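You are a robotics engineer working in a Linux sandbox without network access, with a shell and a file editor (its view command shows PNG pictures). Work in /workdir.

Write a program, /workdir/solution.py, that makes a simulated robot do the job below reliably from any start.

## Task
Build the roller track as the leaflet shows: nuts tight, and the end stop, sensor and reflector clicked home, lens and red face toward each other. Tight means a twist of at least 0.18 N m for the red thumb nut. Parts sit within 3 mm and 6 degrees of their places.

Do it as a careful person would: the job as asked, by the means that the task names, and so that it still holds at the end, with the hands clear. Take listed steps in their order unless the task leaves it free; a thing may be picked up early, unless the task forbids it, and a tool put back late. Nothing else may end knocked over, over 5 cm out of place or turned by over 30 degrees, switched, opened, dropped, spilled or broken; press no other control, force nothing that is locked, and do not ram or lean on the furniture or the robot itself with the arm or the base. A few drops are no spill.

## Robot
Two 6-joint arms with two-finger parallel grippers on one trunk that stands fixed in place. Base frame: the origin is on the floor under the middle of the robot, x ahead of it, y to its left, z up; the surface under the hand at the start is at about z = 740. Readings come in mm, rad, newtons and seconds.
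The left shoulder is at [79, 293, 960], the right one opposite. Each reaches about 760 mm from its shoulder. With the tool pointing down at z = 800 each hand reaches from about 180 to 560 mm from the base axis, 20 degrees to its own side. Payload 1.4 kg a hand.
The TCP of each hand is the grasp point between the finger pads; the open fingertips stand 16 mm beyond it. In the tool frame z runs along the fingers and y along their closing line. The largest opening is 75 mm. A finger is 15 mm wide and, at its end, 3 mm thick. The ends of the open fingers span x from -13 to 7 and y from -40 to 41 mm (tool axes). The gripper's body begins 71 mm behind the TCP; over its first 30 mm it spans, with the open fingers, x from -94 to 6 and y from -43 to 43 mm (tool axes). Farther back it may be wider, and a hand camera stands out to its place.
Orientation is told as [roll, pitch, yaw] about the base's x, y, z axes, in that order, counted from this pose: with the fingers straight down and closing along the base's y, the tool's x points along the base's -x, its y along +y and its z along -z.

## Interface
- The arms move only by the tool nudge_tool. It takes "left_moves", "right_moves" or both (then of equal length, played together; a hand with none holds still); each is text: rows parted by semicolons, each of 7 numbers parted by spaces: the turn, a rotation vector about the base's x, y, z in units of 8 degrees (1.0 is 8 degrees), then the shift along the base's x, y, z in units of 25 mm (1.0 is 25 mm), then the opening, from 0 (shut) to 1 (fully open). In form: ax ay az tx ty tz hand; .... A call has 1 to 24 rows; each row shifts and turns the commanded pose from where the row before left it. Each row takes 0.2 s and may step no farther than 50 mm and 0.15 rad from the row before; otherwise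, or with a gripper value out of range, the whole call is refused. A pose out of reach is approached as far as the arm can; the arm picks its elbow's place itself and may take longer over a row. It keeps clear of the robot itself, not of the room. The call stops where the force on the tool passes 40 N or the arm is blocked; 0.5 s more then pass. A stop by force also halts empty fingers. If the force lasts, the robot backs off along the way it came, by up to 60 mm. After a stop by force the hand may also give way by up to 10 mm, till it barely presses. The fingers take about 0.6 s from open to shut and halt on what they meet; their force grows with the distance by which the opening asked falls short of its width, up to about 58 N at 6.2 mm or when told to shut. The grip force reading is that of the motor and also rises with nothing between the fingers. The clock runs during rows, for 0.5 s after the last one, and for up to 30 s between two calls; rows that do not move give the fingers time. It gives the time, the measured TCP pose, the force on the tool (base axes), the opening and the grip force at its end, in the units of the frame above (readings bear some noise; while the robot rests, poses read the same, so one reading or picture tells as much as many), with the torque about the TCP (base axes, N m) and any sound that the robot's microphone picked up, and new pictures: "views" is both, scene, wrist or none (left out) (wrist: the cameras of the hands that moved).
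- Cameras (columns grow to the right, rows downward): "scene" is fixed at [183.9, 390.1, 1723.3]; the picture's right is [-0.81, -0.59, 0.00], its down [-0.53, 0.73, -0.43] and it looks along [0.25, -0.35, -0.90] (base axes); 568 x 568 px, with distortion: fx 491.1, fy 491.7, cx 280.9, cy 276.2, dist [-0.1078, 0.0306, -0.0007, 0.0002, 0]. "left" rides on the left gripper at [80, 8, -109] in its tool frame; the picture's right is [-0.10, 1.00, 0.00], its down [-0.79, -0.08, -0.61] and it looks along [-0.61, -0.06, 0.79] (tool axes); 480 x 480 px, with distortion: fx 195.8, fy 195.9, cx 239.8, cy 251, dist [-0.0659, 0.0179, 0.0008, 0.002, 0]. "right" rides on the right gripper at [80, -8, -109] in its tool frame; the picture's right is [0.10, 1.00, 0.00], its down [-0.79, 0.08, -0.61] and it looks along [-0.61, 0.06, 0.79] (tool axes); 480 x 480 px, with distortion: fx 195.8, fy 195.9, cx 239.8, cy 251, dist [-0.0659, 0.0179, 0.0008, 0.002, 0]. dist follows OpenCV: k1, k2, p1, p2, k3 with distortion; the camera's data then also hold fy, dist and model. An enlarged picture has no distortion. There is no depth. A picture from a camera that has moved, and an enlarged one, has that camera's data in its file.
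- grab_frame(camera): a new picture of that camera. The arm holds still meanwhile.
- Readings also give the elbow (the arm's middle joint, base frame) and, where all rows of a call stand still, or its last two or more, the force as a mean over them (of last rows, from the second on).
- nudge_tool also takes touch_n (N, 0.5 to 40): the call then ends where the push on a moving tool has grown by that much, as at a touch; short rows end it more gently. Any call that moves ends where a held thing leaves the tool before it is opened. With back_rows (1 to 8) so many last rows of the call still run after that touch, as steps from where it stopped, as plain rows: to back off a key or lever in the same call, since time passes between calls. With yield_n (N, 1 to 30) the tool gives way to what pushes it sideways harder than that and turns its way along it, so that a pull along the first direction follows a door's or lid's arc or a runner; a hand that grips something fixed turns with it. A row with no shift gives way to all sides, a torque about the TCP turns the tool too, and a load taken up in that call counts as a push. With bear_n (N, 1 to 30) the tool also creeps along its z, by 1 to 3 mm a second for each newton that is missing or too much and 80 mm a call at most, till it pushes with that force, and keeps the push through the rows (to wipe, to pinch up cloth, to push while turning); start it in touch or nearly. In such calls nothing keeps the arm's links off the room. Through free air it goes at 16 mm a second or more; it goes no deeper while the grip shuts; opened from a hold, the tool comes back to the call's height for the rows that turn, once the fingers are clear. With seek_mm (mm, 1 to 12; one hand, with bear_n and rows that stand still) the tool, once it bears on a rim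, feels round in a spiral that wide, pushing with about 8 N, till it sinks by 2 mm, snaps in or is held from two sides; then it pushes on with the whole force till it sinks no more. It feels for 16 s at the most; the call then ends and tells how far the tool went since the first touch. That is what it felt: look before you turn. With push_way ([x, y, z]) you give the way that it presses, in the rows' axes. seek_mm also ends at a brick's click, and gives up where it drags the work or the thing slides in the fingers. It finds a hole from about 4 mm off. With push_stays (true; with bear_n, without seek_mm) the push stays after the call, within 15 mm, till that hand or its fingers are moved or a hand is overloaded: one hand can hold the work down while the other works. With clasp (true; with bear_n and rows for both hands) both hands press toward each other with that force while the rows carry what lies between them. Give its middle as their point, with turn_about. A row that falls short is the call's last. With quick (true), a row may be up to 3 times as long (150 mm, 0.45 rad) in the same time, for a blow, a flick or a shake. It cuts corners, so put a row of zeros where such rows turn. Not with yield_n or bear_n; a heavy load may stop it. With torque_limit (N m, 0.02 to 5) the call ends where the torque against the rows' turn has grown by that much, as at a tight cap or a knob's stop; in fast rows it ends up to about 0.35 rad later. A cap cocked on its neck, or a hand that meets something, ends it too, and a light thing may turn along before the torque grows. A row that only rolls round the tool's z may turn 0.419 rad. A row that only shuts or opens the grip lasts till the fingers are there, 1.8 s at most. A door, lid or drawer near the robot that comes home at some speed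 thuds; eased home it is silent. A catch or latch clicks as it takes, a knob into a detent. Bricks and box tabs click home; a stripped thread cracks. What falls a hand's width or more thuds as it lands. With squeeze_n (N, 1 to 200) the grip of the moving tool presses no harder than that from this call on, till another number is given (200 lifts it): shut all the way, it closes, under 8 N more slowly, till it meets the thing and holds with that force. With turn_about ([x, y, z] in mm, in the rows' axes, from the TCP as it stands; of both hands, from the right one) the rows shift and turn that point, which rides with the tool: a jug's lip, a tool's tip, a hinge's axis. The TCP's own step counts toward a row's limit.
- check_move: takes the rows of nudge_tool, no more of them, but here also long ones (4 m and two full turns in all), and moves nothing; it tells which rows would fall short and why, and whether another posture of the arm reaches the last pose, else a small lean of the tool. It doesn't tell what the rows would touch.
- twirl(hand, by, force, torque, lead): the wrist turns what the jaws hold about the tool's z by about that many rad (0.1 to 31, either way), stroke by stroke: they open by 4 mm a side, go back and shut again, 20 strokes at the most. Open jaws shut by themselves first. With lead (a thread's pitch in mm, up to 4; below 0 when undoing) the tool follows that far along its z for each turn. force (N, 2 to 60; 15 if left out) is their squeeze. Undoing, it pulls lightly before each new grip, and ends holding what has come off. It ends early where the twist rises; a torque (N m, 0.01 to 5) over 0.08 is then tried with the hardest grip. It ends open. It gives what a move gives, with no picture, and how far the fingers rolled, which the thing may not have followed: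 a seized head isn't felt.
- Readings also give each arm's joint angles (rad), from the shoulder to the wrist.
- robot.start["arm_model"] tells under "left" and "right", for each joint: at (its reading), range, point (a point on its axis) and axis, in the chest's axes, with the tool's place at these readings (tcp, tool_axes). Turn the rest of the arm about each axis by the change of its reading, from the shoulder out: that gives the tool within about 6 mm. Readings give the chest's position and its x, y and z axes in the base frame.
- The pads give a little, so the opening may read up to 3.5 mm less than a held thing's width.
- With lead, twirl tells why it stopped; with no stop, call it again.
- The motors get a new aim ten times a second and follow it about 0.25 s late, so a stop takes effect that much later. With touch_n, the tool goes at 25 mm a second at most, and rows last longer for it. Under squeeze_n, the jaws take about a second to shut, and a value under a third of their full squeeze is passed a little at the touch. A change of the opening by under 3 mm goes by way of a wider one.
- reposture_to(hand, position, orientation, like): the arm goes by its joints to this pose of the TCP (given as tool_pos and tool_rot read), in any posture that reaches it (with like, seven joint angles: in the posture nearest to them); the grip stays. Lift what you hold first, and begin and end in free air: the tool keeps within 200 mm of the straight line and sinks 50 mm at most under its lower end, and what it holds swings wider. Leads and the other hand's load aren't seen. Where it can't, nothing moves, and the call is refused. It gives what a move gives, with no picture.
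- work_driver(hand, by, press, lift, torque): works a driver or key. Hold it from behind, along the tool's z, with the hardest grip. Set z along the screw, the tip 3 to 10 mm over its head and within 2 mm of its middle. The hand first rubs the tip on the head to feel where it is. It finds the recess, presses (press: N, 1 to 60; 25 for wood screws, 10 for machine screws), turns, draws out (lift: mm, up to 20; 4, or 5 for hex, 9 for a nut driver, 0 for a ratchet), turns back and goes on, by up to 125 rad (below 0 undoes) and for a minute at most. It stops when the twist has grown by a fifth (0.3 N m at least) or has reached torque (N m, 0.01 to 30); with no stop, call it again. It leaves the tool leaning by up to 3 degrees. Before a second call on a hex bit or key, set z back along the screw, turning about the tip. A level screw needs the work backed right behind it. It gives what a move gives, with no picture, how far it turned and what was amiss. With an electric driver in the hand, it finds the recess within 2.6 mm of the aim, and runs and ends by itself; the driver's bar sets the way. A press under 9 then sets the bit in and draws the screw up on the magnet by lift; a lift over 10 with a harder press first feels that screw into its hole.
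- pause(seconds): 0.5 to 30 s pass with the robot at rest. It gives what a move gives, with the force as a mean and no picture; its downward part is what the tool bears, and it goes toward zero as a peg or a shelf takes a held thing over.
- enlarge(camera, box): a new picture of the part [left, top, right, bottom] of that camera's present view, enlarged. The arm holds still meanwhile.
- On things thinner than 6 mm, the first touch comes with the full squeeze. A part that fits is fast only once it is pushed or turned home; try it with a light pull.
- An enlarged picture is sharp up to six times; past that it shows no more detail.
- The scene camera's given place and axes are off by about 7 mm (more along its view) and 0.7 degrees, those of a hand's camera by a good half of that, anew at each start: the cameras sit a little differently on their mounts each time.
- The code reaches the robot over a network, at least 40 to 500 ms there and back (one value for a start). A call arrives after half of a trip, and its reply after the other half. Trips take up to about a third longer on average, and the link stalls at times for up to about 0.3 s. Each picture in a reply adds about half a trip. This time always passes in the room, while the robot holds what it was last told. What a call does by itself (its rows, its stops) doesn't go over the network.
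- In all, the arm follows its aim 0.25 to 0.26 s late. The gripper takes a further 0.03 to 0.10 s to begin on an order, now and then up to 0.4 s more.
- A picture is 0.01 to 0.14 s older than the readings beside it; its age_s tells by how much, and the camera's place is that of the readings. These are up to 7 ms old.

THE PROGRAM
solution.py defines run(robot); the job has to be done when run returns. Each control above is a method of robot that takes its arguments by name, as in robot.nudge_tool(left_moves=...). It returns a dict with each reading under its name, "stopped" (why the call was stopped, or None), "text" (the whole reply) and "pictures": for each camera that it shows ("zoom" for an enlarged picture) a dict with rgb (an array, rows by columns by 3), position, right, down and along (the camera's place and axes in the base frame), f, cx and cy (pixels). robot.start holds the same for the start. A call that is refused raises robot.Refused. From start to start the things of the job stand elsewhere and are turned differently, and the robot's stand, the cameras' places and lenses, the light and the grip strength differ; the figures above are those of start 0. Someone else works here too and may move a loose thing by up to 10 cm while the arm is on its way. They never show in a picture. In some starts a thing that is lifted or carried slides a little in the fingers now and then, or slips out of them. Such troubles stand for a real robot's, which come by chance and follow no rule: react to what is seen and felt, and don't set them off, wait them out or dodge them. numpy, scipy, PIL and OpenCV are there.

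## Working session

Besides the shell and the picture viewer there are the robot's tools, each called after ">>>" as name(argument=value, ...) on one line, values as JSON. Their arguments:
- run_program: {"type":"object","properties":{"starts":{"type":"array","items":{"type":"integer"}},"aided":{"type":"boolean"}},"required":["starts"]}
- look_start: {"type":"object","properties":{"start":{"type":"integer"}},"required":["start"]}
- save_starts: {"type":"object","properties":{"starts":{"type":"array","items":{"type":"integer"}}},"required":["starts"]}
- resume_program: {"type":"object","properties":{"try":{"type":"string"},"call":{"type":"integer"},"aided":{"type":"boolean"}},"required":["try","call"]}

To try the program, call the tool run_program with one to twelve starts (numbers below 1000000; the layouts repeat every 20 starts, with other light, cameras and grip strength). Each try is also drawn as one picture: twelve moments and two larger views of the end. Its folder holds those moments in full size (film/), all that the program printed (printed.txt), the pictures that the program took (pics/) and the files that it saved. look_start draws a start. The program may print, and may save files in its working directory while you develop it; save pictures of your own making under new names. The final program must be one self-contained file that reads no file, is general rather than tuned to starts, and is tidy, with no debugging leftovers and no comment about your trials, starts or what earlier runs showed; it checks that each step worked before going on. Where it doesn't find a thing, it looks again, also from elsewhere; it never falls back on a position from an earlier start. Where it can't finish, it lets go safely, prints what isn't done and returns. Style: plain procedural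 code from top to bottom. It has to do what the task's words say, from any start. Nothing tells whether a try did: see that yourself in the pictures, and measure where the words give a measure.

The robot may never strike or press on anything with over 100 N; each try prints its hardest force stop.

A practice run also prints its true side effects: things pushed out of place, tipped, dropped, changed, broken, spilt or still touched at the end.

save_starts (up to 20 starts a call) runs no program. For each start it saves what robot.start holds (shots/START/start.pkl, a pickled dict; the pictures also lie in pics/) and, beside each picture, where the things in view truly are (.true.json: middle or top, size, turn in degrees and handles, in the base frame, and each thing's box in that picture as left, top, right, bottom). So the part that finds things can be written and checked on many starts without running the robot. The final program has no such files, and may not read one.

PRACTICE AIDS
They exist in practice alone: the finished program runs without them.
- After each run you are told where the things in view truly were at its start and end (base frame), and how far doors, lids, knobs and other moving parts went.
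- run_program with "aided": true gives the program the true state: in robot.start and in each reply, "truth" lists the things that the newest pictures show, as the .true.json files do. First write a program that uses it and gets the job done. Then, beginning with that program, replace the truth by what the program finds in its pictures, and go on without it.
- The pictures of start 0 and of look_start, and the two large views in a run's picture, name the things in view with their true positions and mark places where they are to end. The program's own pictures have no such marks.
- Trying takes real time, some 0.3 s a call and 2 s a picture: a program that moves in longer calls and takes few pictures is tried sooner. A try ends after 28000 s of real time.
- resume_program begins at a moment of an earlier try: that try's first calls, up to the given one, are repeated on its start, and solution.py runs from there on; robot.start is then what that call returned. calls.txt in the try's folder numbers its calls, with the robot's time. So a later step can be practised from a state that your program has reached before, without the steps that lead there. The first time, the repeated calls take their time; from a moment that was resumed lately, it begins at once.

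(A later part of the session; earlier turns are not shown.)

```bash
cd /workdir; for f in src/*.py; do echo "=== $f"; cat $f; done
```

```text
=== src/a_head.py
"""Builds the roller track that the leaflet shows, with two soft arms and their hand cameras.

Lengths are in mm and poses are 4 x 4 matrices in the base frame.  Parts are measured by fitting
edge models to pictures; every fit also refines a model of the arms' errors.
"""
import cv2
import numpy as np
from scipy.spatial import ConvexHull
from scipy.spatial.transform import Rotation

TABLE = 740.0
HANDS = ('left', 'right')
SIDE = {'left': 1, 'right': -1}
UP = np.array([0.0, 0.0, 1.0])


# ---------------------------------------------------------------- geometry

def shift(x=0.0, y=0.0, z=0.0):
    T = np.eye(4)
    T[:3, 3] = x, y, z
    return T


def spin(axis, angle):
    T = np.eye(4)
    j, k = (axis + 1) % 3, (axis + 2) % 3
    T[j, j] = T[k, k] = np.cos(angle)
    T[k, j] = np.sin(angle)
    T[j, k] = -T[k, j]
    return T


def rot_x(degrees):
    return spin(0, np.radians(degrees))


def rot_y(degrees):
    return spin(1, np.radians(degrees))


def rot_z(degrees):
    return spin(2, np.radians(degrees))


def inverse(T):
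    out = np.eye(4)
    out[:3, :3] = T[:3, :3].T
    out[:3, 3] = -T[:3, :3].T @ T[:3, 3]
    return out


def apply(T, points):
    return np.asarray(points, float) @ T[:3, :3].T + T[:3, 3]


def nudged(T, d):
    """T shifted by d[:3] and turned about its own origin by d[3:], both in the outer axes."""
    out = np.eye(4)
    out[:3, :3] = cv2.Rodrigues(np.array(d[3:6], float))[0] @ T[:3, :3]
    out[:3, 3] = T[:3, 3] + d[:3]
    return out


def gap(A, B):
    """The d with nudged(B, d) == A."""
    return np.r_[A[:3, 3] - B[:3, 3], Rotation.from_matrix(A[:3, :3] @ B[:3, :3].T).as_rotvec()]


def unit(v):
    return v / np.maximum(np.linalg.norm(v, axis=-1, keepdims=True), 1e-9)


def yaw_of(T):
    return np.degrees(np.arctan2(T[1, 0], T[0, 0]))


def wrap(degrees, period=360.0):
    return (degrees + period / 2) % period - period / 2


def on_table(x, y, yaw=0.0):
    return shift(x, y, TABLE) @ rot_z(yaw)


=== src/b_kin.py
# ---------------------------------------------------------------- arm kinematics

JOINT_LOW = np.array([-2.583, -1.536, 0.26, -1.536, 0.035, -2.059])
JOINT_HIGH = np.array([3.019, 2.059, 3.054, 1.536, 3.107, 2.059])
TOOL_DOWN = rot_y(180)


def chain(hand, q):
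    """The tool's pose, and a point on each joint's axis with that axis."""
    s = -SIDE[hand]
    links = ((shift(60, 300 * SIDE[hand], 960), 2, s, 0), (shift(20, 0, 0), 1, 1, 0), (shift(0, 0, 264), 1, 1, 0),
             (shift(-60, 0, 245), 1, 1, 0), (shift(0, 0, 74), 0, s, np.pi / 2), (np.eye(4), 2, s, 0))
    T, points, axes = np.eye(4), [], []
    for (link, axis, sign, zero), angle in zip(links, q):
        T = T @ link @ spin(axis, sign * (angle - zero))
        points.append(T[:3, 3])
        axes.append(sign * T[:3, axis])
    return T @ shift(44, 0, 166.3), np.array(points), np.array(axes)


def forward(hand, q):
    return chain(hand, q)[0]


def jacobian(hand, q):
    T, points, axes = chain(hand, q)
    return T, np.vstack([np.cross(axes, T[:3, 3] - points).T, axes.T])


def joints_for(hand, T, seed=(0, 0.7, 1.3, 0.8, 1.57, 0)):
    """Joint angles that bring the tool to T, and how far (mm) they leave it off."""
    q = np.array(seed, float)
    weight = np.array([1, 1, 1, 200, 200, 200.0])
    for _ in range(60):
        now, J = jacobian(hand, q)
        error, J = gap(T, now) * weight, J * weight[:, None]
        if np.linalg.norm(error) < 0.01:
            break
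        step = np.linalg.solve(J.T @ J + 25 * np.eye(6), J.T @ error)
        moved = np.clip(q + step * min(1, 0.3 / np.abs(step).max()), JOINT_LOW, JOINT_HIGH)
        if np.abs(moved - q).max() < 1e-5:
            break
        q = moved
    return q, np.linalg.norm(error)


=== src/c_models.py
# ---------------------------------------------------------------- models of the things

NOTHING, GREEN, GREY, BLACK, BLUE, YELLOW, RED, ORANGE, WOOD, HAND = range(10)


def new_model():
    return {'solids': [], 'points': np.zeros((0, 3)), 'tangents': np.zeros((0, 3)), 'tubes': []}


def add_line(model, a, b, margin=0.7):
    a, b = np.array(a, float), np.array(b, float)
    length = np.linalg.norm(b - a)
    along = np.linspace(margin, length - margin, max(int(length - 2 * margin) + 1, 1))
    model['points'] = np.vstack([model['points'], a + along[:, None] * (b - a) / length])
    model['tangents'] = np.vstack([model['tangents'], np.tile((b - a) / length, (len(along), 1))])


def add_ring(model, centre, axis, radius):
    u = unit(np.cross(axis, [0.3, 0.5, 0.8]))
    v = np.cross(axis, u)
    angle = np.linspace(0, 2 * np.pi, int(max(24, 6 * radius)), endpoint=False)[:, None]
    model['points'] = np.vstack([model['points'], centre + radius * (np.cos(angle) * u + np.sin(angle) * v)])
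    model['tangents'] = np.vstack([model['tangents'], np.cos(angle) * v - np.sin(angle) * u])


def add_hull(model, corners, colour, side_colour=None):
    corners = np.array(corners, float)
    planes = np.unique(np.round(ConvexHull(corners).equations, 5), axis=0)
    colours = np.where(np.abs(planes[:, 2]) < 0.5, side_colour or colour, colour)
    centre = corners.mean(0)
    model['solids'].append({'planes': planes, 'colours': colours, 'centre': centre, 'corners': corners,
                            'reach': np.linalg.norm(corners - centre, axis=1).max()})


def add_box(model, xs, ys, zs, colour, edges='all', side_colour=None):
    add_hull(model, [(x, y, z) for x in xs for y in ys for z in zs], colour, side_colour)
    ring = [(xs[0], ys[0]), (xs[1], ys[0]), (xs[1], ys[1]), (xs[0], ys[1])]
    for a, b in zip(ring, ring[1:] + ring[:1]):
        if edges:
            add_line(model, (*a, zs[1]), (*b, zs[1]))
        if edges == 'all':
            add_line(model, (*a, zs[0]), (*b, zs[0]))
            add_line(model, (*a, zs[0]), (*a, zs[1]))


def add_tube(model, a, b, radius, colour, rings=(0, 1), sides=True):
    a, b = np.array(a, float), np.array(b, float)
    axis, half = unit(b - a), np.linalg.norm(b - a) / 2
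    model['solids'].append({'axis': axis, 'half': half, 'radius': radius, 'colour': colour, 'centre': (a + b) / 2,
                            'reach': np.hypot(half, radius)})
    for end in rings:
        add_ring(model, (a, b)[end], axis, radius)
    if sides:
        model['tubes'].append((a, b, radius))


def both(half, middle=0.0):
    return middle - half, middle + half


=== src/d_vision.py
# ---------------------------------------------------------------- pictures

def ramp(x, low, high):
    return np.clip((x - low) / (high - low), 0, 1)


def log_colours(rgb):
    """Greenness, warmth and brightness of each pixel."""
    r, g, b = np.moveaxis(np.log(rgb.astype(np.float32) + 5), -1, 0)
    return g - (r + b) / 2, r - b, (r + g + b) / 3


def colour_cast(picture):
    """The camera's cast, told by the green table that fills much of the picture."""
    green, warm, light = log_colours(cv2.blur(picture['rgb'], (5, 5)))
    table = (green > 0.125) & (green < 0.45) & (np.abs(warm) < 0.5) & (light > 3.9)
    for _ in range(3):
        middle = np.median(green[table]), np.median(warm[table])
        table = (np.abs(green - middle[0]) < 0.06) & (np.abs(warm - middle[1]) < 0.1) & (light > 3.9)
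    return middle[0] - 0.195, middle[1] + 0.09


def make_view(picture, cast):
    """A picture with its lens data and a soft map for each colour of the kit."""
    rgb = picture['rgb'].astype(np.float32)
    green, warm, light = log_colours(cv2.GaussianBlur(rgb, (0, 0), 0.8))
    green, warm = green - cast[0], warm - cast[1]
    maps = np.zeros((HAND + 1,) + green.shape, np.float32)
    maps[GREEN] = ramp(green, 0.06, 0.15) * ramp(warm, -0.75, -0.4) * ramp(warm, 0.6, 0.3)
    table = (maps[GREEN] > 0.9) & (light > 3.8)
    light = light - (np.percentile(light[table], 70) if table.sum() > 3000 else 4.6)
    dull = ramp(np.abs(warm), 0.6, 0.35) * ramp(green, -0.25, -0.15)
    maps[BLACK] = ramp(light, -0.45, -0.9) * dull * ramp(green, 0.22, 0.12)
    maps[GREEN] *= 1 - maps[BLACK]
    maps[BLUE] = ramp(warm, -0.35, -0.9)
    strong = ramp(warm, 0.45, 1.0)
    hue = green / np.maximum(warm, 0.3)
    maps[YELLOW] = strong * ramp(hue, 0.14, 0.26)
    maps[RED] = ramp(warm, 0.3, 0.8) * ramp(hue, -0.08, -0.22)
    maps[ORANGE] = strong * ramp(hue, 0.26, 0.14) * ramp(hue, -0.22, -0.08) * ramp(warm, 0.7, 1.1)
    maps[WOOD] = ramp(warm, 0.12, 0.25) * ramp(warm, 1.0, 0.7) * ramp(np.abs(green - 0.03), 0.16, 0.08)
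    maps[GREY] = ramp(np.abs(green), 0.15, 0.06) * ramp(np.abs(warm), 0.35, 0.2) * ramp(light, -0.9, -0.45)
    return {'rgb': rgb, 'maps': maps, 'light': light, 'f': np.array([picture['f'], picture.get('fy', picture['f'])]),
            'centre': np.array([picture['cx'], picture['cy']]), 'dist': np.array(picture.get('dist', np.zeros(5)), float),
            'size': np.array(green.shape[::-1])}


def distort(xy, dist):
    k1, k2, p1, p2, k3 = dist
    x, y = xy[..., 0], xy[..., 1]
    r2 = x * x + y * y
    gain = 1 + r2 * (k1 + r2 * (k2 + r2 * k3))
    return np.stack([x * gain + 2 * p1 * x * y + p2 * (r2 + 2 * x * x), y * gain + p1 * (r2 + 2 * y * y) + 2 * p2 * x * y], -1)


def project(view, points):
    """Pixels of points that are given in the camera's frame."""
    xy = np.clip(points[..., :2] / np.maximum(points[..., 2:], 1e-3), -3, 3)
    return distort(xy, view['dist']) * view['f'] + view['centre']


def rays(view, pixels):
    seen = (np.asarray(pixels, float) - view['centre']) / view['f']
    xy = seen.copy()
    for _ in range(12 if view['dist'].any() else 0):
        xy = xy + 0.9 * (seen - distort(xy, view['dist']))
    return unit(np.concatenate([xy, np.ones(xy.shape[:-1] + (1,))], -1))


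def inside(view, pixels, margin=3):
    return np.all((pixels > margin) & (pixels < view['size'] - 1 - margin), axis=-1)


def lookup(image, pixels):
    pixels = pixels.astype(np.float32)
    return cv2.remap(image, pixels[..., 0], pixels[..., 1], cv2.INTER_LINEAR, borderMode=cv2.BORDER_REPLICATE)


def cast_rays(directions, bodies):
    """What rays from the camera hit first: distance, colour, surface normal and body number.

    bodies are pairs of a model and its pose in the camera's frame."""
    count = len(directions)
    depth, colour = np.full(count, 1e6), np.zeros(count, int)
    normal, owner = np.zeros((count, 3)), np.full(count, -1)
    for number, (model, T) in enumerate(bodies):
        origin, local = inverse(T)[:3, 3], directions @ T[:3, :3]
        for solid in model['solids']:
            to_centre = solid['centre'] - origin
            along = local @ to_centre
            near = np.nonzero((to_centre @ to_centre - along ** 2 < solid['reach'] ** 2) & (along > -solid['reach']))[0]
            if not len(near):
                continue
            d = local[near]
            if 'planes' in solid:
                n, offset = solid['planes'][:, :3], solid['planes'][:, 3]
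                slope = d @ n.T
                t = -(n @ origin + offset) / np.where(np.abs(slope) < 1e-9, 1e-9, slope)
                entries = np.where(slope < 0, t, -1e9)
                face = entries.argmax(1)
                enter, leave = entries.max(1), np.where(slope >= 0, t, 1e9).min(1)
                faces, shades = n[face], solid['colours'][face]
            else:
                axis = solid['axis']
                slope, height = d @ axis, to_centre @ axis
                slope = np.where(np.abs(slope) < 1e-9, 1e-9, slope)
                flat, centre = d - slope[:, None] * axis, to_centre - height * axis
                a, b = np.maximum((flat ** 2).sum(1), 1e-12), flat @ centre
                root = b * b - a * (centre @ centre - solid['radius'] ** 2)
                width = np.sqrt(np.maximum(root, 0)) / a
                cap, wall = height / slope - solid['half'] / np.abs(slope), b / a - width
                enter = np.maximum(cap, wall)
                leave = np.where(root > 0, np.minimum(height / slope + solid['half'] / np.abs(slope), b / a + width), -1)
                faces = np.where((cap > wall)[:, None], -np.sign(slope)[:, None] * axis, unit(flat * wall[:, None] - centre))
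                shades = np.full(len(d), solid['colour'])
            hit = (enter < leave) & (enter > 0) & (enter < depth[near])
            rows = near[hit]
            depth[rows], colour[rows], owner[rows] = enter[hit], shades[hit], number
            normal[rows] = faces[hit] @ T[:3, :3].T
    return depth, colour, normal, owner


def edge_samples(view, model, T, others, spacing=4.0):
    """Points on those edges of the model that the camera sees, with the colour on either side."""
    points, tangents = [model['points']], [model['tangents']]
    eye = inverse(T)[:3, 3]
    for a, b, radius in model['tubes']:
        axis, length = unit(b - a), np.linalg.norm(b - a)
        out = eye - a - ((eye - a) @ axis) * axis
        lean = radius / max(np.linalg.norm(out), radius)
        along = np.arange(0.7, length - 0.5)[:, None]
        for sign in (1, -1):
            points.append(a + along * axis + radius * (lean * unit(out) + sign * np.sqrt(1 - lean ** 2) * np.cross(axis, unit(out))))
            tangents.append(np.tile(axis, (len(along), 1)))
    points, tangents = np.vstack(points), np.vstack(tangents)
    seen = apply(T, points)
    pixels = project(view, seen)
    step = project(view, apply(T, points + 0.1 * tangents)) - pixels
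    length = np.where((seen[:, 2] > 10) & inside(view, pixels, 5), 10 * np.linalg.norm(step, axis=1), 0)
    keep = np.nonzero(np.diff(np.floor(np.cumsum(np.minimum(length, spacing)) / spacing), prepend=0) > 0)[0]
    points, tangents, seen, pixels = points[keep], tangents[keep], seen[keep], pixels[keep]
    across = unit(step[keep])[:, ::-1] * [-1, 1]
    probes = pixels + np.array([-2.5, -0.3, 0.3, 2.5])[:, None, None] * across
    depth, colour, normal, owner = cast_rays(rays(view, probes).reshape(-1, 3), [(model, T)] + others)
    depth, colour, owner = (a.reshape(4, -1) for a in (depth, colour, owner))
    normal = normal.reshape(4, -1, 3)
    distance = np.linalg.norm(seen, axis=1)
    slack = 1.5 + 4 * distance / view['f'][0]
    clear = (depth[1:3].min(0) > distance - slack) & (depth[1:3].max(0) > distance - 0.5 * slack) & (owner[1:3] == 0).any(0)
    clear &= (colour[0] == colour[1]) & (colour[2] == colour[3]) & (colour != HAND).all(0)
    flat = ((normal[0] * normal[1]).sum(1) > 0.5) & ((normal[2] * normal[3]).sum(1) > 0.5)
    crease = flat & (((normal[1] * normal[2]).sum(1) < 0.8) | (np.abs(depth[1] - depth[2]) > 2 * slack))
    good = clear & ((colour[1] != colour[2]) | (crease & (colour[1] != GREEN) & (colour[1] != BLACK)))
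    return points[good], tangents[good], across[good], colour[1][good], colour[2][good]


def colour_steps(view, places, before, after):
    """How much each place has of the colour before an edge rather than the colour after it."""
    value = np.zeros(places.shape[:2], np.float32)
    for colours, sign in ((before, 1), (after, -1)):
        for colour in np.unique(colours):
            rows = colours == colour
            value[rows] += sign * lookup(view['maps'][colour], places[rows])
    return value


def find_edges(view, pixels, across, before, after, reach):
    """For each sample the offset (pixels) to the matching edge of the picture, and a weight."""
    span = int(reach) + 5
    offsets = np.arange(-span, span + 0.1, 0.5)
    places = pixels[:, None] + offsets[None, :, None] * across[:, None]
    sideways = 1.2 * across[:, None, ::-1] * [1, -1]
    profile = sum(lookup(view['rgb'], places + k * sideways) for k in (-1, 0, 1)) / 3
    value = colour_steps(view, places, before, after)
    step = sum(np.roll(value, k, 1) - np.roll(value, -k, 1) for k in (2, 4, 6)) / 3
    contrast = np.linalg.norm(np.roll(profile, -3, 1) - np.roll(profile, 3, 1), axis=2)
    same = before == after
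    step = np.minimum(step, 1.2) * ramp(contrast, 3, 15) + 0.15 * ramp(contrast, 0, 150) * (step > 0.3)
    step[same] = 0.6 * contrast[same] / (contrast[same] + 12) if reach <= 3 else 0
    step = np.where(np.abs(offsets) <= reach, step * (1 - 0.35 * (offsets / reach) ** 2), 0)
    best, rows = step.argmax(1), np.arange(len(pixels))
    strength = step[rows, best]
    for _ in range(2):
        window = np.clip(best[:, None] + np.arange(-5, 6), 0, len(offsets) - 1)
        local = profile[rows[:, None], window]
        slope = (np.diff(local, axis=1) * unit(local[:, -1] - local[:, 0])[:, None]).sum(2)
        slope = np.maximum(slope - 0.3 * slope.max(1, keepdims=True), 0) + 1e-6
        found = offsets[best] + (slope * np.arange(-2.25, 2.3, 0.5)).sum(1) / slope.sum(1)
        best = np.clip(np.round((found + span) * 2).astype(int), 0, len(offsets) - 1)
    return found, ramp(strength, 0.2, 0.6) * np.where(same, 0.5, 1) * inside(view, pixels + found[:, None] * across)


def edge_rows(view, T, points, tangents):
    """Pixels and normals of edge samples, and how a nudge of the body moves each along its normal."""
    seen = apply(T, points)
    pixels = project(view, seen)
    slopes = np.stack([project(view, seen + 0.01 * axis) - pixels for axis in np.eye(3)], -1) / 0.01
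    across = unit(np.einsum('nij,nj->ni', slopes, tangents @ T[:3, :3].T))[:, ::-1] * [-1, 1]
    linear = np.einsum('ni,nij->nj', across, slopes)
    return pixels, across, np.hstack([linear, np.cross(seen - T[:3, 3], linear)])


def best_slide(view, pixels, across, before, after, reach):
    """The shift in the picture that best lays the model's outline on the colours."""
    rows = np.nonzero(before != after)[0]
    rows = rows[::max(1, len(rows) // 150)]
    stride = max(1.5, reach / 16)
    grid = np.mgrid[-16:17, -16:17].reshape(2, -1).T * stride
    grid = grid[np.linalg.norm(grid, axis=1) <= reach]
    score = 0
    for sign in (-1, 1):
        places = (pixels[rows] + sign * (1.5 + stride) * across[rows])[:, None] + grid
        score = score - sign * (colour_steps(view, places, before[rows], after[rows]) * inside(view, places, 0)).mean(0)
    return grid[np.argmax(score * (1 - 0.3 * (grid ** 2).sum(1) / reach ** 2))]


def fit_model(view, model, guess, spread, others):
    """Fits a model's pose in the camera's frame, from a guess with the covariance spread.

    Returns the pose, the information that the picture alone gives about it, the share of the
    outline that was found, and the number of samples on that outline."""
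    T, prior = guess, np.linalg.inv(spread)
    failed = guess, np.zeros((6, 6)), 0.0, 0
    points, tangents, across, before, after = edge_samples(view, model, T, others)
    if (before != after).sum() < 8:
        return failed
    pixels, across, J = edge_rows(view, T, points, tangents)
    doubt = 2.5 * np.sqrt(np.mean(np.einsum('ni,ij,nj->n', J, spread, J)))
    if doubt > 5:
        slide = best_slide(view, pixels, across, before, after, min(1.3 * doubt, 130))
        weight = 20 / len(J) / max(1.5, doubt / 12) ** 2
        T = nudged(T, np.linalg.solve(weight * J.T @ J + prior, weight * J.T @ (across @ slide)))
    reaches = [r for r in (24, 16, 11, 8) if r < 0.6 * doubt] + [6, 4, 3, 2.5, 2]
    for reach in reaches:
        if reach not in (4, 2.5):
            points, tangents, across, before, after = edge_samples(view, model, T, others)
        if (before != after).sum() < 8:
            return failed
        pixels, across, J = edge_rows(view, T, points, tangents)
        found, weight = find_edges(view, pixels, across, before, after, reach)
        noise = max(0.35, reach / 6)
        base = weight * min(0.5, 60 / max(weight.sum(), 1)) / noise ** 2
        d = np.zeros(6)
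        for width in (3, 2, 1.5, 1, 1):
            w = base / (1 + ((found - J @ d) / (1.5 * noise * width)) ** 2) ** 2
            H = (J * w[:, None]).T @ J
            d = np.linalg.solve(H + prior, J.T @ (w * found) + prior @ gap(guess, T))
        T = nudged(T, d)
    outline = before != after
    matched = (weight > 0.3) & (np.abs(found - J @ d) < 1.2)
    return T, H, matched[outline].mean(), int(outline.sum())
```

```bash
cd /workdir; for f in dev/x0.py dev/x1.py dev/vl.py dev/m2.py dev/mont.py; do echo "=== $f"; cat $f; done
```

```text
=== dev/x0.py
import numpy as np, cv2, pickle
from scipy.spatial.transform import Rotation as Rot
np.set_printoptions(precision=2,suppress=True,linewidth=200)
DOWN=np.diag([-1.,1,-1])
def rv(v): return Rot.from_rotvec(v).as_matrix()
def Rz(a): return rv([0,0,np.radians(a)])
def Ry(a): return rv([0,np.radians(a),0])
def Rx(a): return rv([np.radians(a),0,0])
def pose(r,h): return np.array(r[h+'_tool_pos']),Rot.from_euler('xyz',r[h+'_tool_rot']).as_matrix()@DOWN
def project(c,P):
    P=np.atleast_2d(P)-c['position']
    x=P@c['right']/(P@c['along']); y=P@c['down']/(P@c['along'])
    if 'dist' in c:
        k1,k2,p1,p2,k3=c['dist']; r2=x*x+y*y; g=1+k1*r2+k2*r2*r2
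        x,y=x*g+2*p1*x*y+p2*(r2+2*x*x),y*g+p1*(r2+2*y*y)+2*p2*x*y
    return np.c_[c['f']*x+c['cx'],c.get('fy',c['f'])*y+c['cy']]
class X:
    def __init__(s,robot):
        s.robot=robot; s.r=robot.start; s.cmd={h:pose(s.r,h) for h in ('left','right')}; s.open={'left':1,'right':1}
        s.scene=robot.start.get('pictures',{}).get('scene') or robot.grab_frame(camera='scene')['pictures']['scene']
    def rows(s,h,p,R,o,step=30,still=0,turn=0.12):
        p0,R0=s.cmd[h]; w=Rot.from_matrix(R@R0.T).as_rotvec(); d=np.array(p)-p0
        n=int(max(1,np.ceil(np.linalg.norm(d)/step),np.ceil(np.linalg.norm(w)/turn)))
        row=' '.join('%.4f'%v for v in [*np.degrees(w)/8/n,*d/25/n,o])
        return [row]*n+['0 0 0 0 0 0 %.4f'%o]*still
    def go(s,h,p=None,R=None,o=None,step=30,still=0,tag='',turn=0.12,**k):
        p=s.cmd[h][0] if p is None else np.array(p,float); R=s.cmd[h][1] if R is None else R; o=s.open[h] if o is None else o
        rows=s.rows(h,p,R,o,step,still,turn); s.open[h]=o
        for i in range(0,len(rows),24):
            s.r=s.robot.nudge_tool(**{h+'_moves':';'.join(rows[i:i+24])},**k)
            if s.r['stopped']: break
        s.cmd[h]=(p,R); pm,Rm=pose(s.r,h)
        print(tag,'t=%.1f'%s.r['time_s'],h[0],'cmd',p,'err',pm-p,'rot',np.degrees(Rot.from_matrix(Rm@R.T).as_rotvec()),'F',s.r[h+'_wrist_force'],'T',s.r[h+'_wrist_torque'],'w',s.r[h+'_gripper_width'],s.r[h+'_grip_force'],'q',np.array(s.r[h+'_joint angles']),s.r['stopped'] or '',[(k,s.r[k]) for k in s.r if k not in s.robot.start and k not in('pictures','truth') and 'allow' not in k and 'mean' not in k] or '')
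        if s.r['stopped']: s.cmd[h]=(pm,Rm)
        return s.r
    def zoom(s,P,size,cam='scene',c=None):
        c=c or s.scene
        u,v=project(c,np.array(P,float))[0]; d=(np.array(P)-c['position'])@c['along']; h=size/2*c['f']/d
        W=c['rgb'].shape[0]; u=np.clip(u,h,W-h); v=np.clip(v,h,W-h)
        return s.robot.enlarge(camera=cam,box=[int(u-h),int(v-h),int(u+h),int(v+h)])['pictures']['zoom']
=== dev/x1.py
BASE={'left':np.array([60.,300,960]),'right':np.array([60.,-300,960])}
QLO=np.array([-2.583,-1.536,0.035,-1.536,0.035,-2.059]); QHI=np.array([3.019,2.059,3.054,1.536,3.107,2.059])
def _rot(i,a):
    c,s=np.cos(a),np.sin(a); M=np.eye(4); j,k=(i+1)%3,(i+2)%3
    M[j,j]=M[k,k]=c; M[k,j]=s; M[j,k]=-s; return M
def _tr(x,y,z):
    M=np.eye(4); M[:3,3]=x,y,z; return M
def chain(h,q):
    s=-1 if h=='left' else 1
    T=_tr(*BASE[h])@_rot(2,s*q[0]); F=[T]; A=[s*T[:3,2]]
    T=T@_tr(20,0,0)@_rot(1,q[1]); F.append(T); A.append(T[:3,1])
    T=T@_tr(0,0,264)@_rot(1,q[2]); F.append(T); A.append(T[:3,1])
    T=T@_tr(-60,0,245)@_rot(1,q[3]); F.append(T); A.append(T[:3,1])
    T=T@_tr(0,0,74)@_rot(0,s*(q[4]-np.pi/2)); F.append(T); A.append(s*T[:3,0])
    T=T@_rot(2,s*q[5]); F.append(T); A.append(s*T[:3,2])
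    return T@_tr(44,0,166.3),np.array([f[:3,3] for f in F]),np.array(A)
def fk(h,q): return chain(h,q)[0]
def jac(h,q):
    T,P,A=chain(h,q); return T,np.vstack([np.cross(A,T[:3,3]-P).T,A.T])
def TT(p,R):
    T=np.eye(4); T[:3,:3]=R; T[:3,3]=p; return T
def perr(A,B): return np.r_[A[:3,3]-B[:3,3],Rot.from_matrix(A[:3,:3]@B[:3,:3].T).as_rotvec()]
def ik(h,T,q0=None):
    q=np.array([0,.7,1.3,.8,1.57,0] if q0 is None else q0,float); W=np.r_[1,1,1,200,200,200]
    for i in range(60):
        Tq,J=jac(h,q); e=perr(T,Tq)*W; J=J*W[:,None]
        if np.linalg.norm(e)<0.01: break
        d=np.linalg.solve(J.T@J+25*np.eye(6),J.T@e); q=np.clip(q+d*min(1,0.3/np.abs(d).max()),np.r_[QLO[:2],0.27,QLO[3:]],QHI)
    return q,np.linalg.norm(e)
def q6(r,h): return np.array(r[h+'_joint angles'])[[0,1,3,4,5,6]]
def keep(r): return {k:v for k,v in r.items() if k not in('text',)}
=== dev/vl.py
import glob,pickle,sys,os
_src=''.join(open(f).read() for f in sorted(glob.glob('/workdir/src/[a-z]_*.py')))
exec(compile(_src,'src','exec'))
np.set_printoptions(precision=2,suppress=True,linewidth=200)
def told(p):
    T=np.eye(4); T[:3,:3]=Rotation.from_matrix(np.c_[p['right'],p['down'],p['along']]).as_matrix(); T[:3,3]=p['position']; return T
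def readpose(r,h):
    T=np.eye(4); T[:3,:3]=Rotation.from_euler('xyz',r[h+'_tool_rot']).as_matrix()@TOOL_DOWN[:3,:3]; T[:3,3]=r[h+'_tool_pos']; return T
def readq(r,h): return joints_for(h,readpose(r,h),np.array(r[h+'_joint angles'])[[0,1,3,4,5,6]])[0]
def overlay(view,bodies,others=[],scale=2,img=None,allpts=False):
    im=cv2.resize(view['rgb'].astype(np.uint8)[...,::-1],None,fx=scale,fy=scale,interpolation=cv2.INTER_CUBIC) if img is None else img
    for i,(m,T) in enumerate(bodies):
        if allpts:
            px=project(view,apply(T,m['points'])); col=[(255,0,255)]*len(px)
        else:
            pts,tan,ac,b,a=edge_samples(view,m,T,[x for j,x in enumerate(bodies) if j!=i]+others)
            if not len(pts): continue
            px,ac,J=edge_rows(view,T,pts,tan); f,w=find_edges(view,px,ac,b,a,2)
            col=[(0,255,0) if (ww>0.3 and abs(ff)<.6) else (0,255,255) if ww>0.3 and abs(ff)<1.2 else (255,0,255) if aa!=bb else (255,200,100) for ff,ww,aa,bb in zip(f,w,a,b)]
        for p,c in zip(px,col):
            x,y=np.round((p+.5)*scale-.5).astype(int)
            if 0<=x<im.shape[1] and 0<=y<im.shape[0]: im[y:y+2,x:x+2]=c
    return im
def tile(ims,cols,path):
    h,w=ims[0].shape[:2]; ims=[cv2.resize(i,(w,h)) for i in ims]; ims+= [np.zeros_like(ims[0])]*(-len(ims)%cols)
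    cv2.imwrite(path,np.vstack([np.hstack(ims[i:i+cols]) for i in range(0,len(ims),cols)]))
=== dev/m2.py
from vl import *
def mount(h):
    s=SIDE[h]; T=np.eye(4); a=np.radians(37.55); 
    T[:3,:3]=Rotation.from_matrix(np.c_[[-0.0995*s,0.995,0],[-0.788,-0.0788*s,-0.611],[-0.609,-0.0609*s,0.791]]).as_matrix(); T[:3,3]=80,8*s,-110.3; return T
if __name__=='__main__':
    ims=[]
    L=pickle.load(open('../runs/007_start3/log.pkl','rb'))
    zs=[r for r in L if 'zoom' in r['pictures']]
    for r,k in ((zs[6],'zoom'),(zs[6],'left')):
        h='left'; p=r['pictures'][k]; v=make_view(p,(0,0.1)); v['rgb']=255*(v['rgb']/255)**0.55
        im=cv2.resize(v['rgb'].astype(np.uint8)[...,::-1],None,fx=2,fy=2,interpolation=cv2.INTER_CUBIC)
        M=inverse(mount(h))
        for y in (-37.5,37.5):
            for x in (7,-13):
                for z in (16,0,-20,-40,-71):
                    u=project(v,apply(M,[[x,y,z]]))[0]*2; cv2.circle(im,tuple(int(a) for a in u),2,(0,0,255) if x==7 else (0,255,255),-1)
        ims.append(im)
    tile(ims,2,'../tmp/a.png')
    # mean finger outline over starts
    for h in HANDS:
        acc=0
        for s in range(10):
            p=pickle.load(open(f'../runs/006_start{s}/log.pkl','rb'))[1]['pictures'][h]
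            v=make_view(p,colour_cast(p)); acc=acc+(v['maps'][BLACK]>0.3)/10
        M=mount(h)
        for row in (228,232,236,240,250,260,280,300,320,340):
            m=acc[row]>0.5; e=np.nonzero(np.diff(m.astype(int)))[0]+.5
            d=rays(v,np.c_[e,np.full(len(e),row)])@M[:3,:3].T; P=M[:3,3]+d*((7-80)/d[:,:1])
            print(h,row,P[:,1:].round(1).tolist())
=== dev/mont.py
import sys
from PIL import Image, ImageDraw
out,cols,size=sys.argv[1],int(sys.argv[2]),int(sys.argv[3]); fs=sys.argv[4:]
rows=(len(fs)+cols-1)//cols
im=Image.new('RGB',(cols*size,rows*size))
for i,f in enumerate(fs):
    a=Image.open(f).convert('RGB'); s=size/max(a.size); a=a.resize((int(a.size[0]*s),int(a.size[1]*s)),Image.LANCZOS)
    ImageDraw.Draw(a).text((3,3),'/'.join(f.split('/')[-3::2])[-34:],fill=(255,255,0))
    im.paste(a,((i%cols)*size,(i//cols)*size))
im.save(out)
```

View /workdir/start0/pics/000_scene.png

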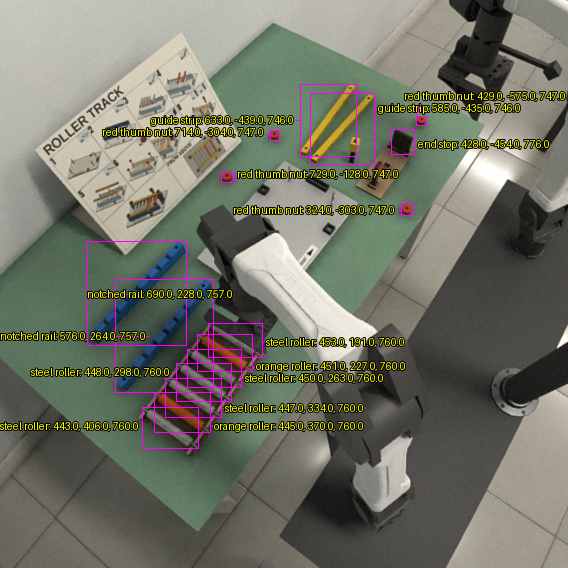

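```bash
cd /workdir; cat dev/e5.py; echo ======; cat dev/e6.py; echo =====; cat dev/e4.py; ls runs/007_start3/pics | head -100; cat shots/3/pics/000_scene.true.json | head -c 3000
```

```text
def aim(h,P,dist,head,pitch,roll,up=20):
    R=Rz(head)@Ry(-pitch)@Rz(roll)@DOWN
    a=np.radians(37.6-up); d=R@np.array([-np.sin(a),0,np.cos(a)])
    return np.array(P)-d*dist-R@np.array([80,0,-110]),R
def run(robot):
    x=X(robot); log=[keep(robot.start)]; rng=np.random.default_rng(1)
    import builtins,io,contextlib
    def go(h,p,R,**k):
        with contextlib.redirect_stdout(io.StringIO()): r=x.go(h,p,R,step=45,turn=0.145,**k)
        if r['stopped']: print(r['stopped'])
        return r
    y0=robot.start['left_tool_pos'][1]
    C={590:[597,59],180:[560,-90],467:[635,-165]}[int(y0)]
    for h,s in (('left',1),('right',-1)):
        go(h,[330,s*400,1000],DOWN)
    for h,s in (('left',1),('right',-1)):
        n=0
        while n<22:
            p,R=aim(h,[C[0]+rng.uniform(-60,20),C[1]+s*rng.uniform(0,100),750],rng.uniform(200,400),-s*rng.uniform(-10,40),rng.uniform(-15,35),rng.uniform(-100,100)*(rng.random()<.7),rng.uniform(15,32))
            if p[2]<850 or p[2]>1080 or p[0]>620 or p[0]<300 or s*p[1]<-100 or (p+R@[80,0,-110])[2]<880: continue
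            q,e=ik(h,TT(p,R))
            if e>.1 or q[2]<0.5 or np.any(q<QLO+.1) or np.any(q>QHI-.1): continue
            if abs(q[5]-q6(x.r,h)[5])>2.2: continue
            r=go(h,p,R,views='wrist',still=1); d=keep(r); d['cmd']=(h,p,R); log.append(d); n+=1
            if n%4==0:
                w=rng.normal(size=3)*1.5
                r=go(h,p+rng.normal(size=3)*4,Rx(w[0])@Ry(w[1])@Rz(w[2])@R,views='wrist'); d=keep(r); d['cmd']=(h,*x.cmd[h]); log.append(d)
        go(h,[330,s*400,1000],DOWN)
    if int(y0)==590:
        for h,P,size,views in [('left',[535,187,780],90,[(-10,10,0),(-10,10,80)]),('left',[597,290,757],110,[(0,20,0),(0,20,-80)]),('left',[444,302,760],170,[(0,0,0),(0,0,-80)]),('left',[457,373,760],330,[(0,0,0),(0,0,80)]),
            ('right',[505,-10,757],70,[(20,0,0),(20,0,-70)]),('right',[600,-100,757],100,[(20,15,0),(10,15,70)]),('right',[475,-250,770],200,[(0,0,0),(0,0,80),(0,0,-80)]),('right',[417,-99,747],50,[(0,0,0),(10,20,0)]),('right',[603,-160,746],70,[(0,20,0)]),('right',[771,-244,779],120,[(0,35,0),(-30,35,0)])]:
            for v in views:
                for dist in (210,240,270,300,340,400):
                    p,R=aim(h,P,dist,*v,up=18); q,e=ik(h,TT(p,R))
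                    if e<.1 and p[2]>850 and (p+R@[80,0,-110])[2]>860: break
                else: print('skip',P,v); continue
                r=go(h,p,R,views='wrist',still=1); d=keep(r); d['cmd']=(h,p,R); d['P']=P
                d['pictures']['zoom']=x.zoom(P,size+40,h,r['pictures'][h]); log.append(d)
            if P[1]==373: go(h,[330,400,1000],DOWN)
    pickle.dump(log,open('log.pkl','wb'))
======
def both(x,pl,Rl,pr,Rr,o=1,step=40,still=1,**k):
    a=x.rows('left',pl,Rl,o,step,0,0.14); b=x.rows('right',pr,Rr,o,step,0,0.14)
    z='0 0 0 0 0 0 %.3f'%o; n=max(len(a),len(b))+still
    a+=[z]*(n-len(a)); b+=[z]*(n-len(b))
    for i in range(0,n,24):
        r=x.robot.nudge_tool(left_moves=';'.join(a[i:i+24]),right_moves=';'.join(b[i:i+24]),**(k if i+24>=n else {}))
    x.cmd={'left':(np.array(pl,float),Rl),'right':(np.array(pr,float),Rr)}; x.r=r
    print(r['left_tool_pos'],r['right_tool_pos'],r['left_wrist_force'],r['right_wrist_force'],r['left_gripper_width'],r['right_gripper_width'],r['stopped'] or '')
    return r
def run(robot):
    x=X(robot); seen={}
    for P,s in (([597,59,760],250),([475,-240,770],200),([790,-250,779],100),([464,408,750],150)):
        u,v=project(x.scene,np.array(P,float))[0]; h=s/4
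        r=robot.enlarge(camera='scene',box=[int(u-h),int(v-h),int(u+h),int(v+h)])
        for t in r['truth']: seen[t['name']]=t
    for t in seen.values(): print(t)
    Rl=Rz(0)@Ry(-15)@DOWN; Rr=Rz(0)@Ry(-20)@DOWN
    both(x,[500,250,900],Rl,[500,-100,900],Rr)
    both(x,[522,195,850],Rl,[522,-58,850],Rr,.6)
    both(x,[522,195,775],Rl,[522,-58,775],Rr,.6,10)
    both(x,[522,195,775],Rl,[522,-58,775],Rr,0,10,3)
    x.zoom([560,60,790],450)
    for X0 in (490,460,430,400,370): both(x,[X0,195,780],Rl,[X0,-58,780],Rr,0,8)
    x.zoom([560,60,790],450)
    both(x,[395,195,780],Rl,[395,-58,780],Rr,0,8)
    both(x,[395,195,780],Rl,[395,-58,780],Rr,.6,8,3)
    both(x,[395,195,900],Rl,[395,-58,900],Rr,.6,20)
    u,v=project(x.scene,np.array([480,60,750.]))[0]; h=60
    print([t for t in robot.enlarge(camera='scene',box=[int(u-h),int(v-h),int(u+h),int(v+h)])['truth'] if 'base' in t['name']])
=====
def keep(r):
    return {k:v for k,v in r.items() if k not in('text',)}
def both(x,pl,Rl,pr,Rr,o=1,**k):
    a=x.rows('left',pl,Rl,o,40,0,0.14); b=x.rows('right',pr,Rr,o,40,0,0.14)
    z='0 0 0 0 0 0 %.3f'%o; n=max(len(a),len(b))+1
    a+=[z]*(n-len(a)); b+=[z]*(n-len(b))
    for i in range(0,n,24):
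        r=x.robot.nudge_tool(left_moves=';'.join(a[i:i+24]),right_moves=';'.join(b[i:i+24]),**(k if i+24>=n else {}))
    x.cmd={'left':(np.array(pl,float),Rl),'right':(np.array(pr,float),Rr)}; x.r=r
    if r['stopped']: print(r['stopped'])
    return r
def run(robot):
    import time
    x=X(robot); log=[keep(robot.start)]
    r=both(x,[372,270,1075],Ry(-20)@DOWN,[372,-270,1075],Ry(-20)@DOWN,views='both'); log.append(keep(r))
    r=both(x,[400,150,1050],Rz(-20)@Ry(-45)@DOWN,[372,-270,1075],Ry(-20)@DOWN,views='wrist'); log.append(keep(r))
    c=r['pictures']['left']
    p=x.zoom([850,20,860],420,'left',c); log.append({'pictures':{'zoom':p}})
    pickle.dump(log,open('log.pkl','wb'))
000_left.json
000_left.png
000_right.json
000_right.png
000_scene.json
000_scene.png
003_left.json
003_left.png
005_left.json
005_left.png
006_left.json
006_left.png
008_left.json
008_left.png
009_left.json
009_left.png
010_left.json
010_left.png
012_left.json
012_left.png
013_left.json
013_left.png
014_left.json
014_left.png
016_left.json
016_left.png
017_left.json
017_left.png
018_left.json
018_left.png
020_left.json
020_left.png
021_left.json
021_left.png
023_left.json
023_left.png
024_left.json
024_left.png
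025_left.json
025_left.png
027_left.json
027_left.png
028_left.json
028_left.png
030_left.json
030_left.png
031_left.json
031_left.png
032_left.json
032_left.png
034_left.json
034_left.png
035_left.json
035_left.png
037_left.json
037_left.png
038_left.json
038_left.png
039_left.json
039_left.png
042_right.json
042_right.png
044_right.json
044_right.png
045_right.json
045_right.png
047_right.json
047_right.png
048_right.json
048_right.png
049_right.json
049_right.png
050_right.json
050_right.png
052_right.json
052_right.png
053_right.json
053_right.png
054_right.json
054_right.png
056_right.json
056_right.png
057_right.json
057_right.png
059_right.json
059_right.png
060_right.json
060_right.png
061_right.json
061_right.png
063_right.json
063_right.png
064_right.json
064_right.png
065_right.json
065_right.png
067_right.json
067_right.png
068_right.json
068_right.png
{"time_s": 0.0, "things": [{"name": "notched rail", "centre": [620.0, 411.0, 757.0], "size": [280.0, 16.0, 34.0], "yaw": -80.0, "tilt": 0, "foot_top_z": [740.0, 774.0], "box": [158, 307, 192, 465]}, {"name": "guide strip", "centre": [614.0, -284.0, 746.0], "size": [280.0, 16.0, 12.0], "yaw": -85.0, "tilt": 0, "foot_top_z": [740.0, 752.0], "box": [251, 128, 268, 191]}, {"name": "notched rail", "centre": [732.0, 413.0, 757.0], "size": [280.0, 16.0, 34.0], "yaw": -91.0, "tilt": 0, "foot_top_z": [740.0, 774.0], "box": [65, 301, 147, 453]}, {"name": "guide strip", "centre": [689.0, -302.0, 746.0], "size": [280.0, 16.0, 12.0], "yaw": -84.0, "tilt": 0, "foot_top_z": [740.0, 752.0], "box": [222, 122, 242, 184]}, {"name": "steel roller", "centre": [470.0, 443.0, 760.0], "size": [18.0, 18.0, 134.0], "yaw": -101.0, "tilt": 90, "foot_top_z": [750.0, 771.0], "box": [224, 393, 307, 424]}, {"name": "steel roller", "centre": [483.0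, 514.0, 760.0], "size": [18.0, 18.0, 134.0], "yaw": -101.0, "tilt": 90, "foot_top_z": [750.0, 771.0], "box": [205, 431, 292, 464]}, {"name": "steel roller", "centre": [444.0, 302.0, 760.0], "size": [18.0, 18.0, 134.0], "yaw": -101.0, "tilt": 90, "foot_top_z": [750.0, 771.0], "box": [258, 327, 333, 353]}, {"name": "steel roller", "centre": [463.0, 408.0, 760.0], "size": [18.0, 18.0, 134.0], "yaw": -101.0, "tilt": 90, "foot_top_z": [750.0, 771.0], "box": [233, 375, 315, 404]}, {"name": "orange roller", "centre": [450.0, 337.0, 760.0], "size": [18.0, 18.0, 134.0], "yaw": -101.0, "tilt": 90, "foot_top_z": [750.0, 771.0], "box": [250, 342, 328, 369]}, {"name": "steel roller", "centre": [457.0, 373.0, 760.0], "size": [18.0, 18.0, 134.0], "yaw": -101.0, "tilt": 90, "foot_top_z": [750.0, 771.0], "box": [242, 358, 321, 387]}, {"name": "orange roller", "centre": [477.0, 478.0, 760.0], "size": [18.0, 18.0, 134.0], "yaw": -101.0, "tilt": 90, "foot_top_z": [750.0, 771.0], "box": [215, 411, 300, 443]}, {"name": "red thumb nut", "centre": [405.0, -258.0, 747.0], "size": [26.0, 26.0, 15.0], "yaw": 15.0, "tilt": 0, "foot_top_z": [740.0, 755.0], "box": [337, 165, 348, 174]}, {"name": "red thumb nut", "centre": [417.0, -99.0, 747.0], "size": [26.0, 26.0, 15.0], "yaw": -89.0, "tilt": 0, "foot_top_z": [740.0, 755.0], "box": [325, 201, 338, 212]}, {"name": "red thumb nut", "centre": [549.0, -430.0, 747.0], "size": [26.0, 26.0, 15.0], "yaw": 40.0, "tilt": 0, "foot_top_z": [740.0, 755.0], "box": [289, 125, 298, 135]}, {"name": "red thumb nut", "centre": [543.0, -221.0, 747.0], "size": [26.0, 26.0, 15.0], "yaw": -170.0, "tilt": 0, "foot_top_z": [740.0, 755.0], "box": [278, 167, 290, 177]}, {"name": "end stop", "centre": [475.0, -305.0, 776.0], "size": [8.0, 50.0, 60.0], "yaw": -90.0, "tilt": 0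, "foot_top_z": [746.0, 806.0], "box": [306, 135, 328, 157]}]}
```

```bash
cd /workdir; ls runs/007_start3/pics/*zoom.png | tr '\n' ' '; python3 dev/mont.py tmp/a.png 4 480 $(ls runs/007_start3/pics/*zoom.png | head -8); python3 dev/mont.py tmp/b.png 4 480 $(ls runs/007_start3/pics/*zoom.png | tail -n +9)
```

```text
runs/007_start3/pics/081_zoom.png runs/007_start3/pics/083_zoom.png runs/007_start3/pics/085_zoom.png runs/007_start3/pics/088_zoom.png runs/007_start3/pics/090_zoom.png runs/007_start3/pics/092_zoom.png runs/007_start3/pics/095_zoom.png runs/007_start3/pics/097_zoom.png runs/007_start3/pics/101_zoom.png runs/007_start3/pics/103_zoom.png runs/007_start3/pics/105_zoom.png runs/007_start3/pics/107_zoom.png runs/007_start3/pics/110_zoom.png runs/007_start3/pics/112_zoom.png runs/007_start3/pics/115_zoom.png runs/007_start3/pics/117_zoom.png runs/007_start3/pics/119_zoom.png 
```

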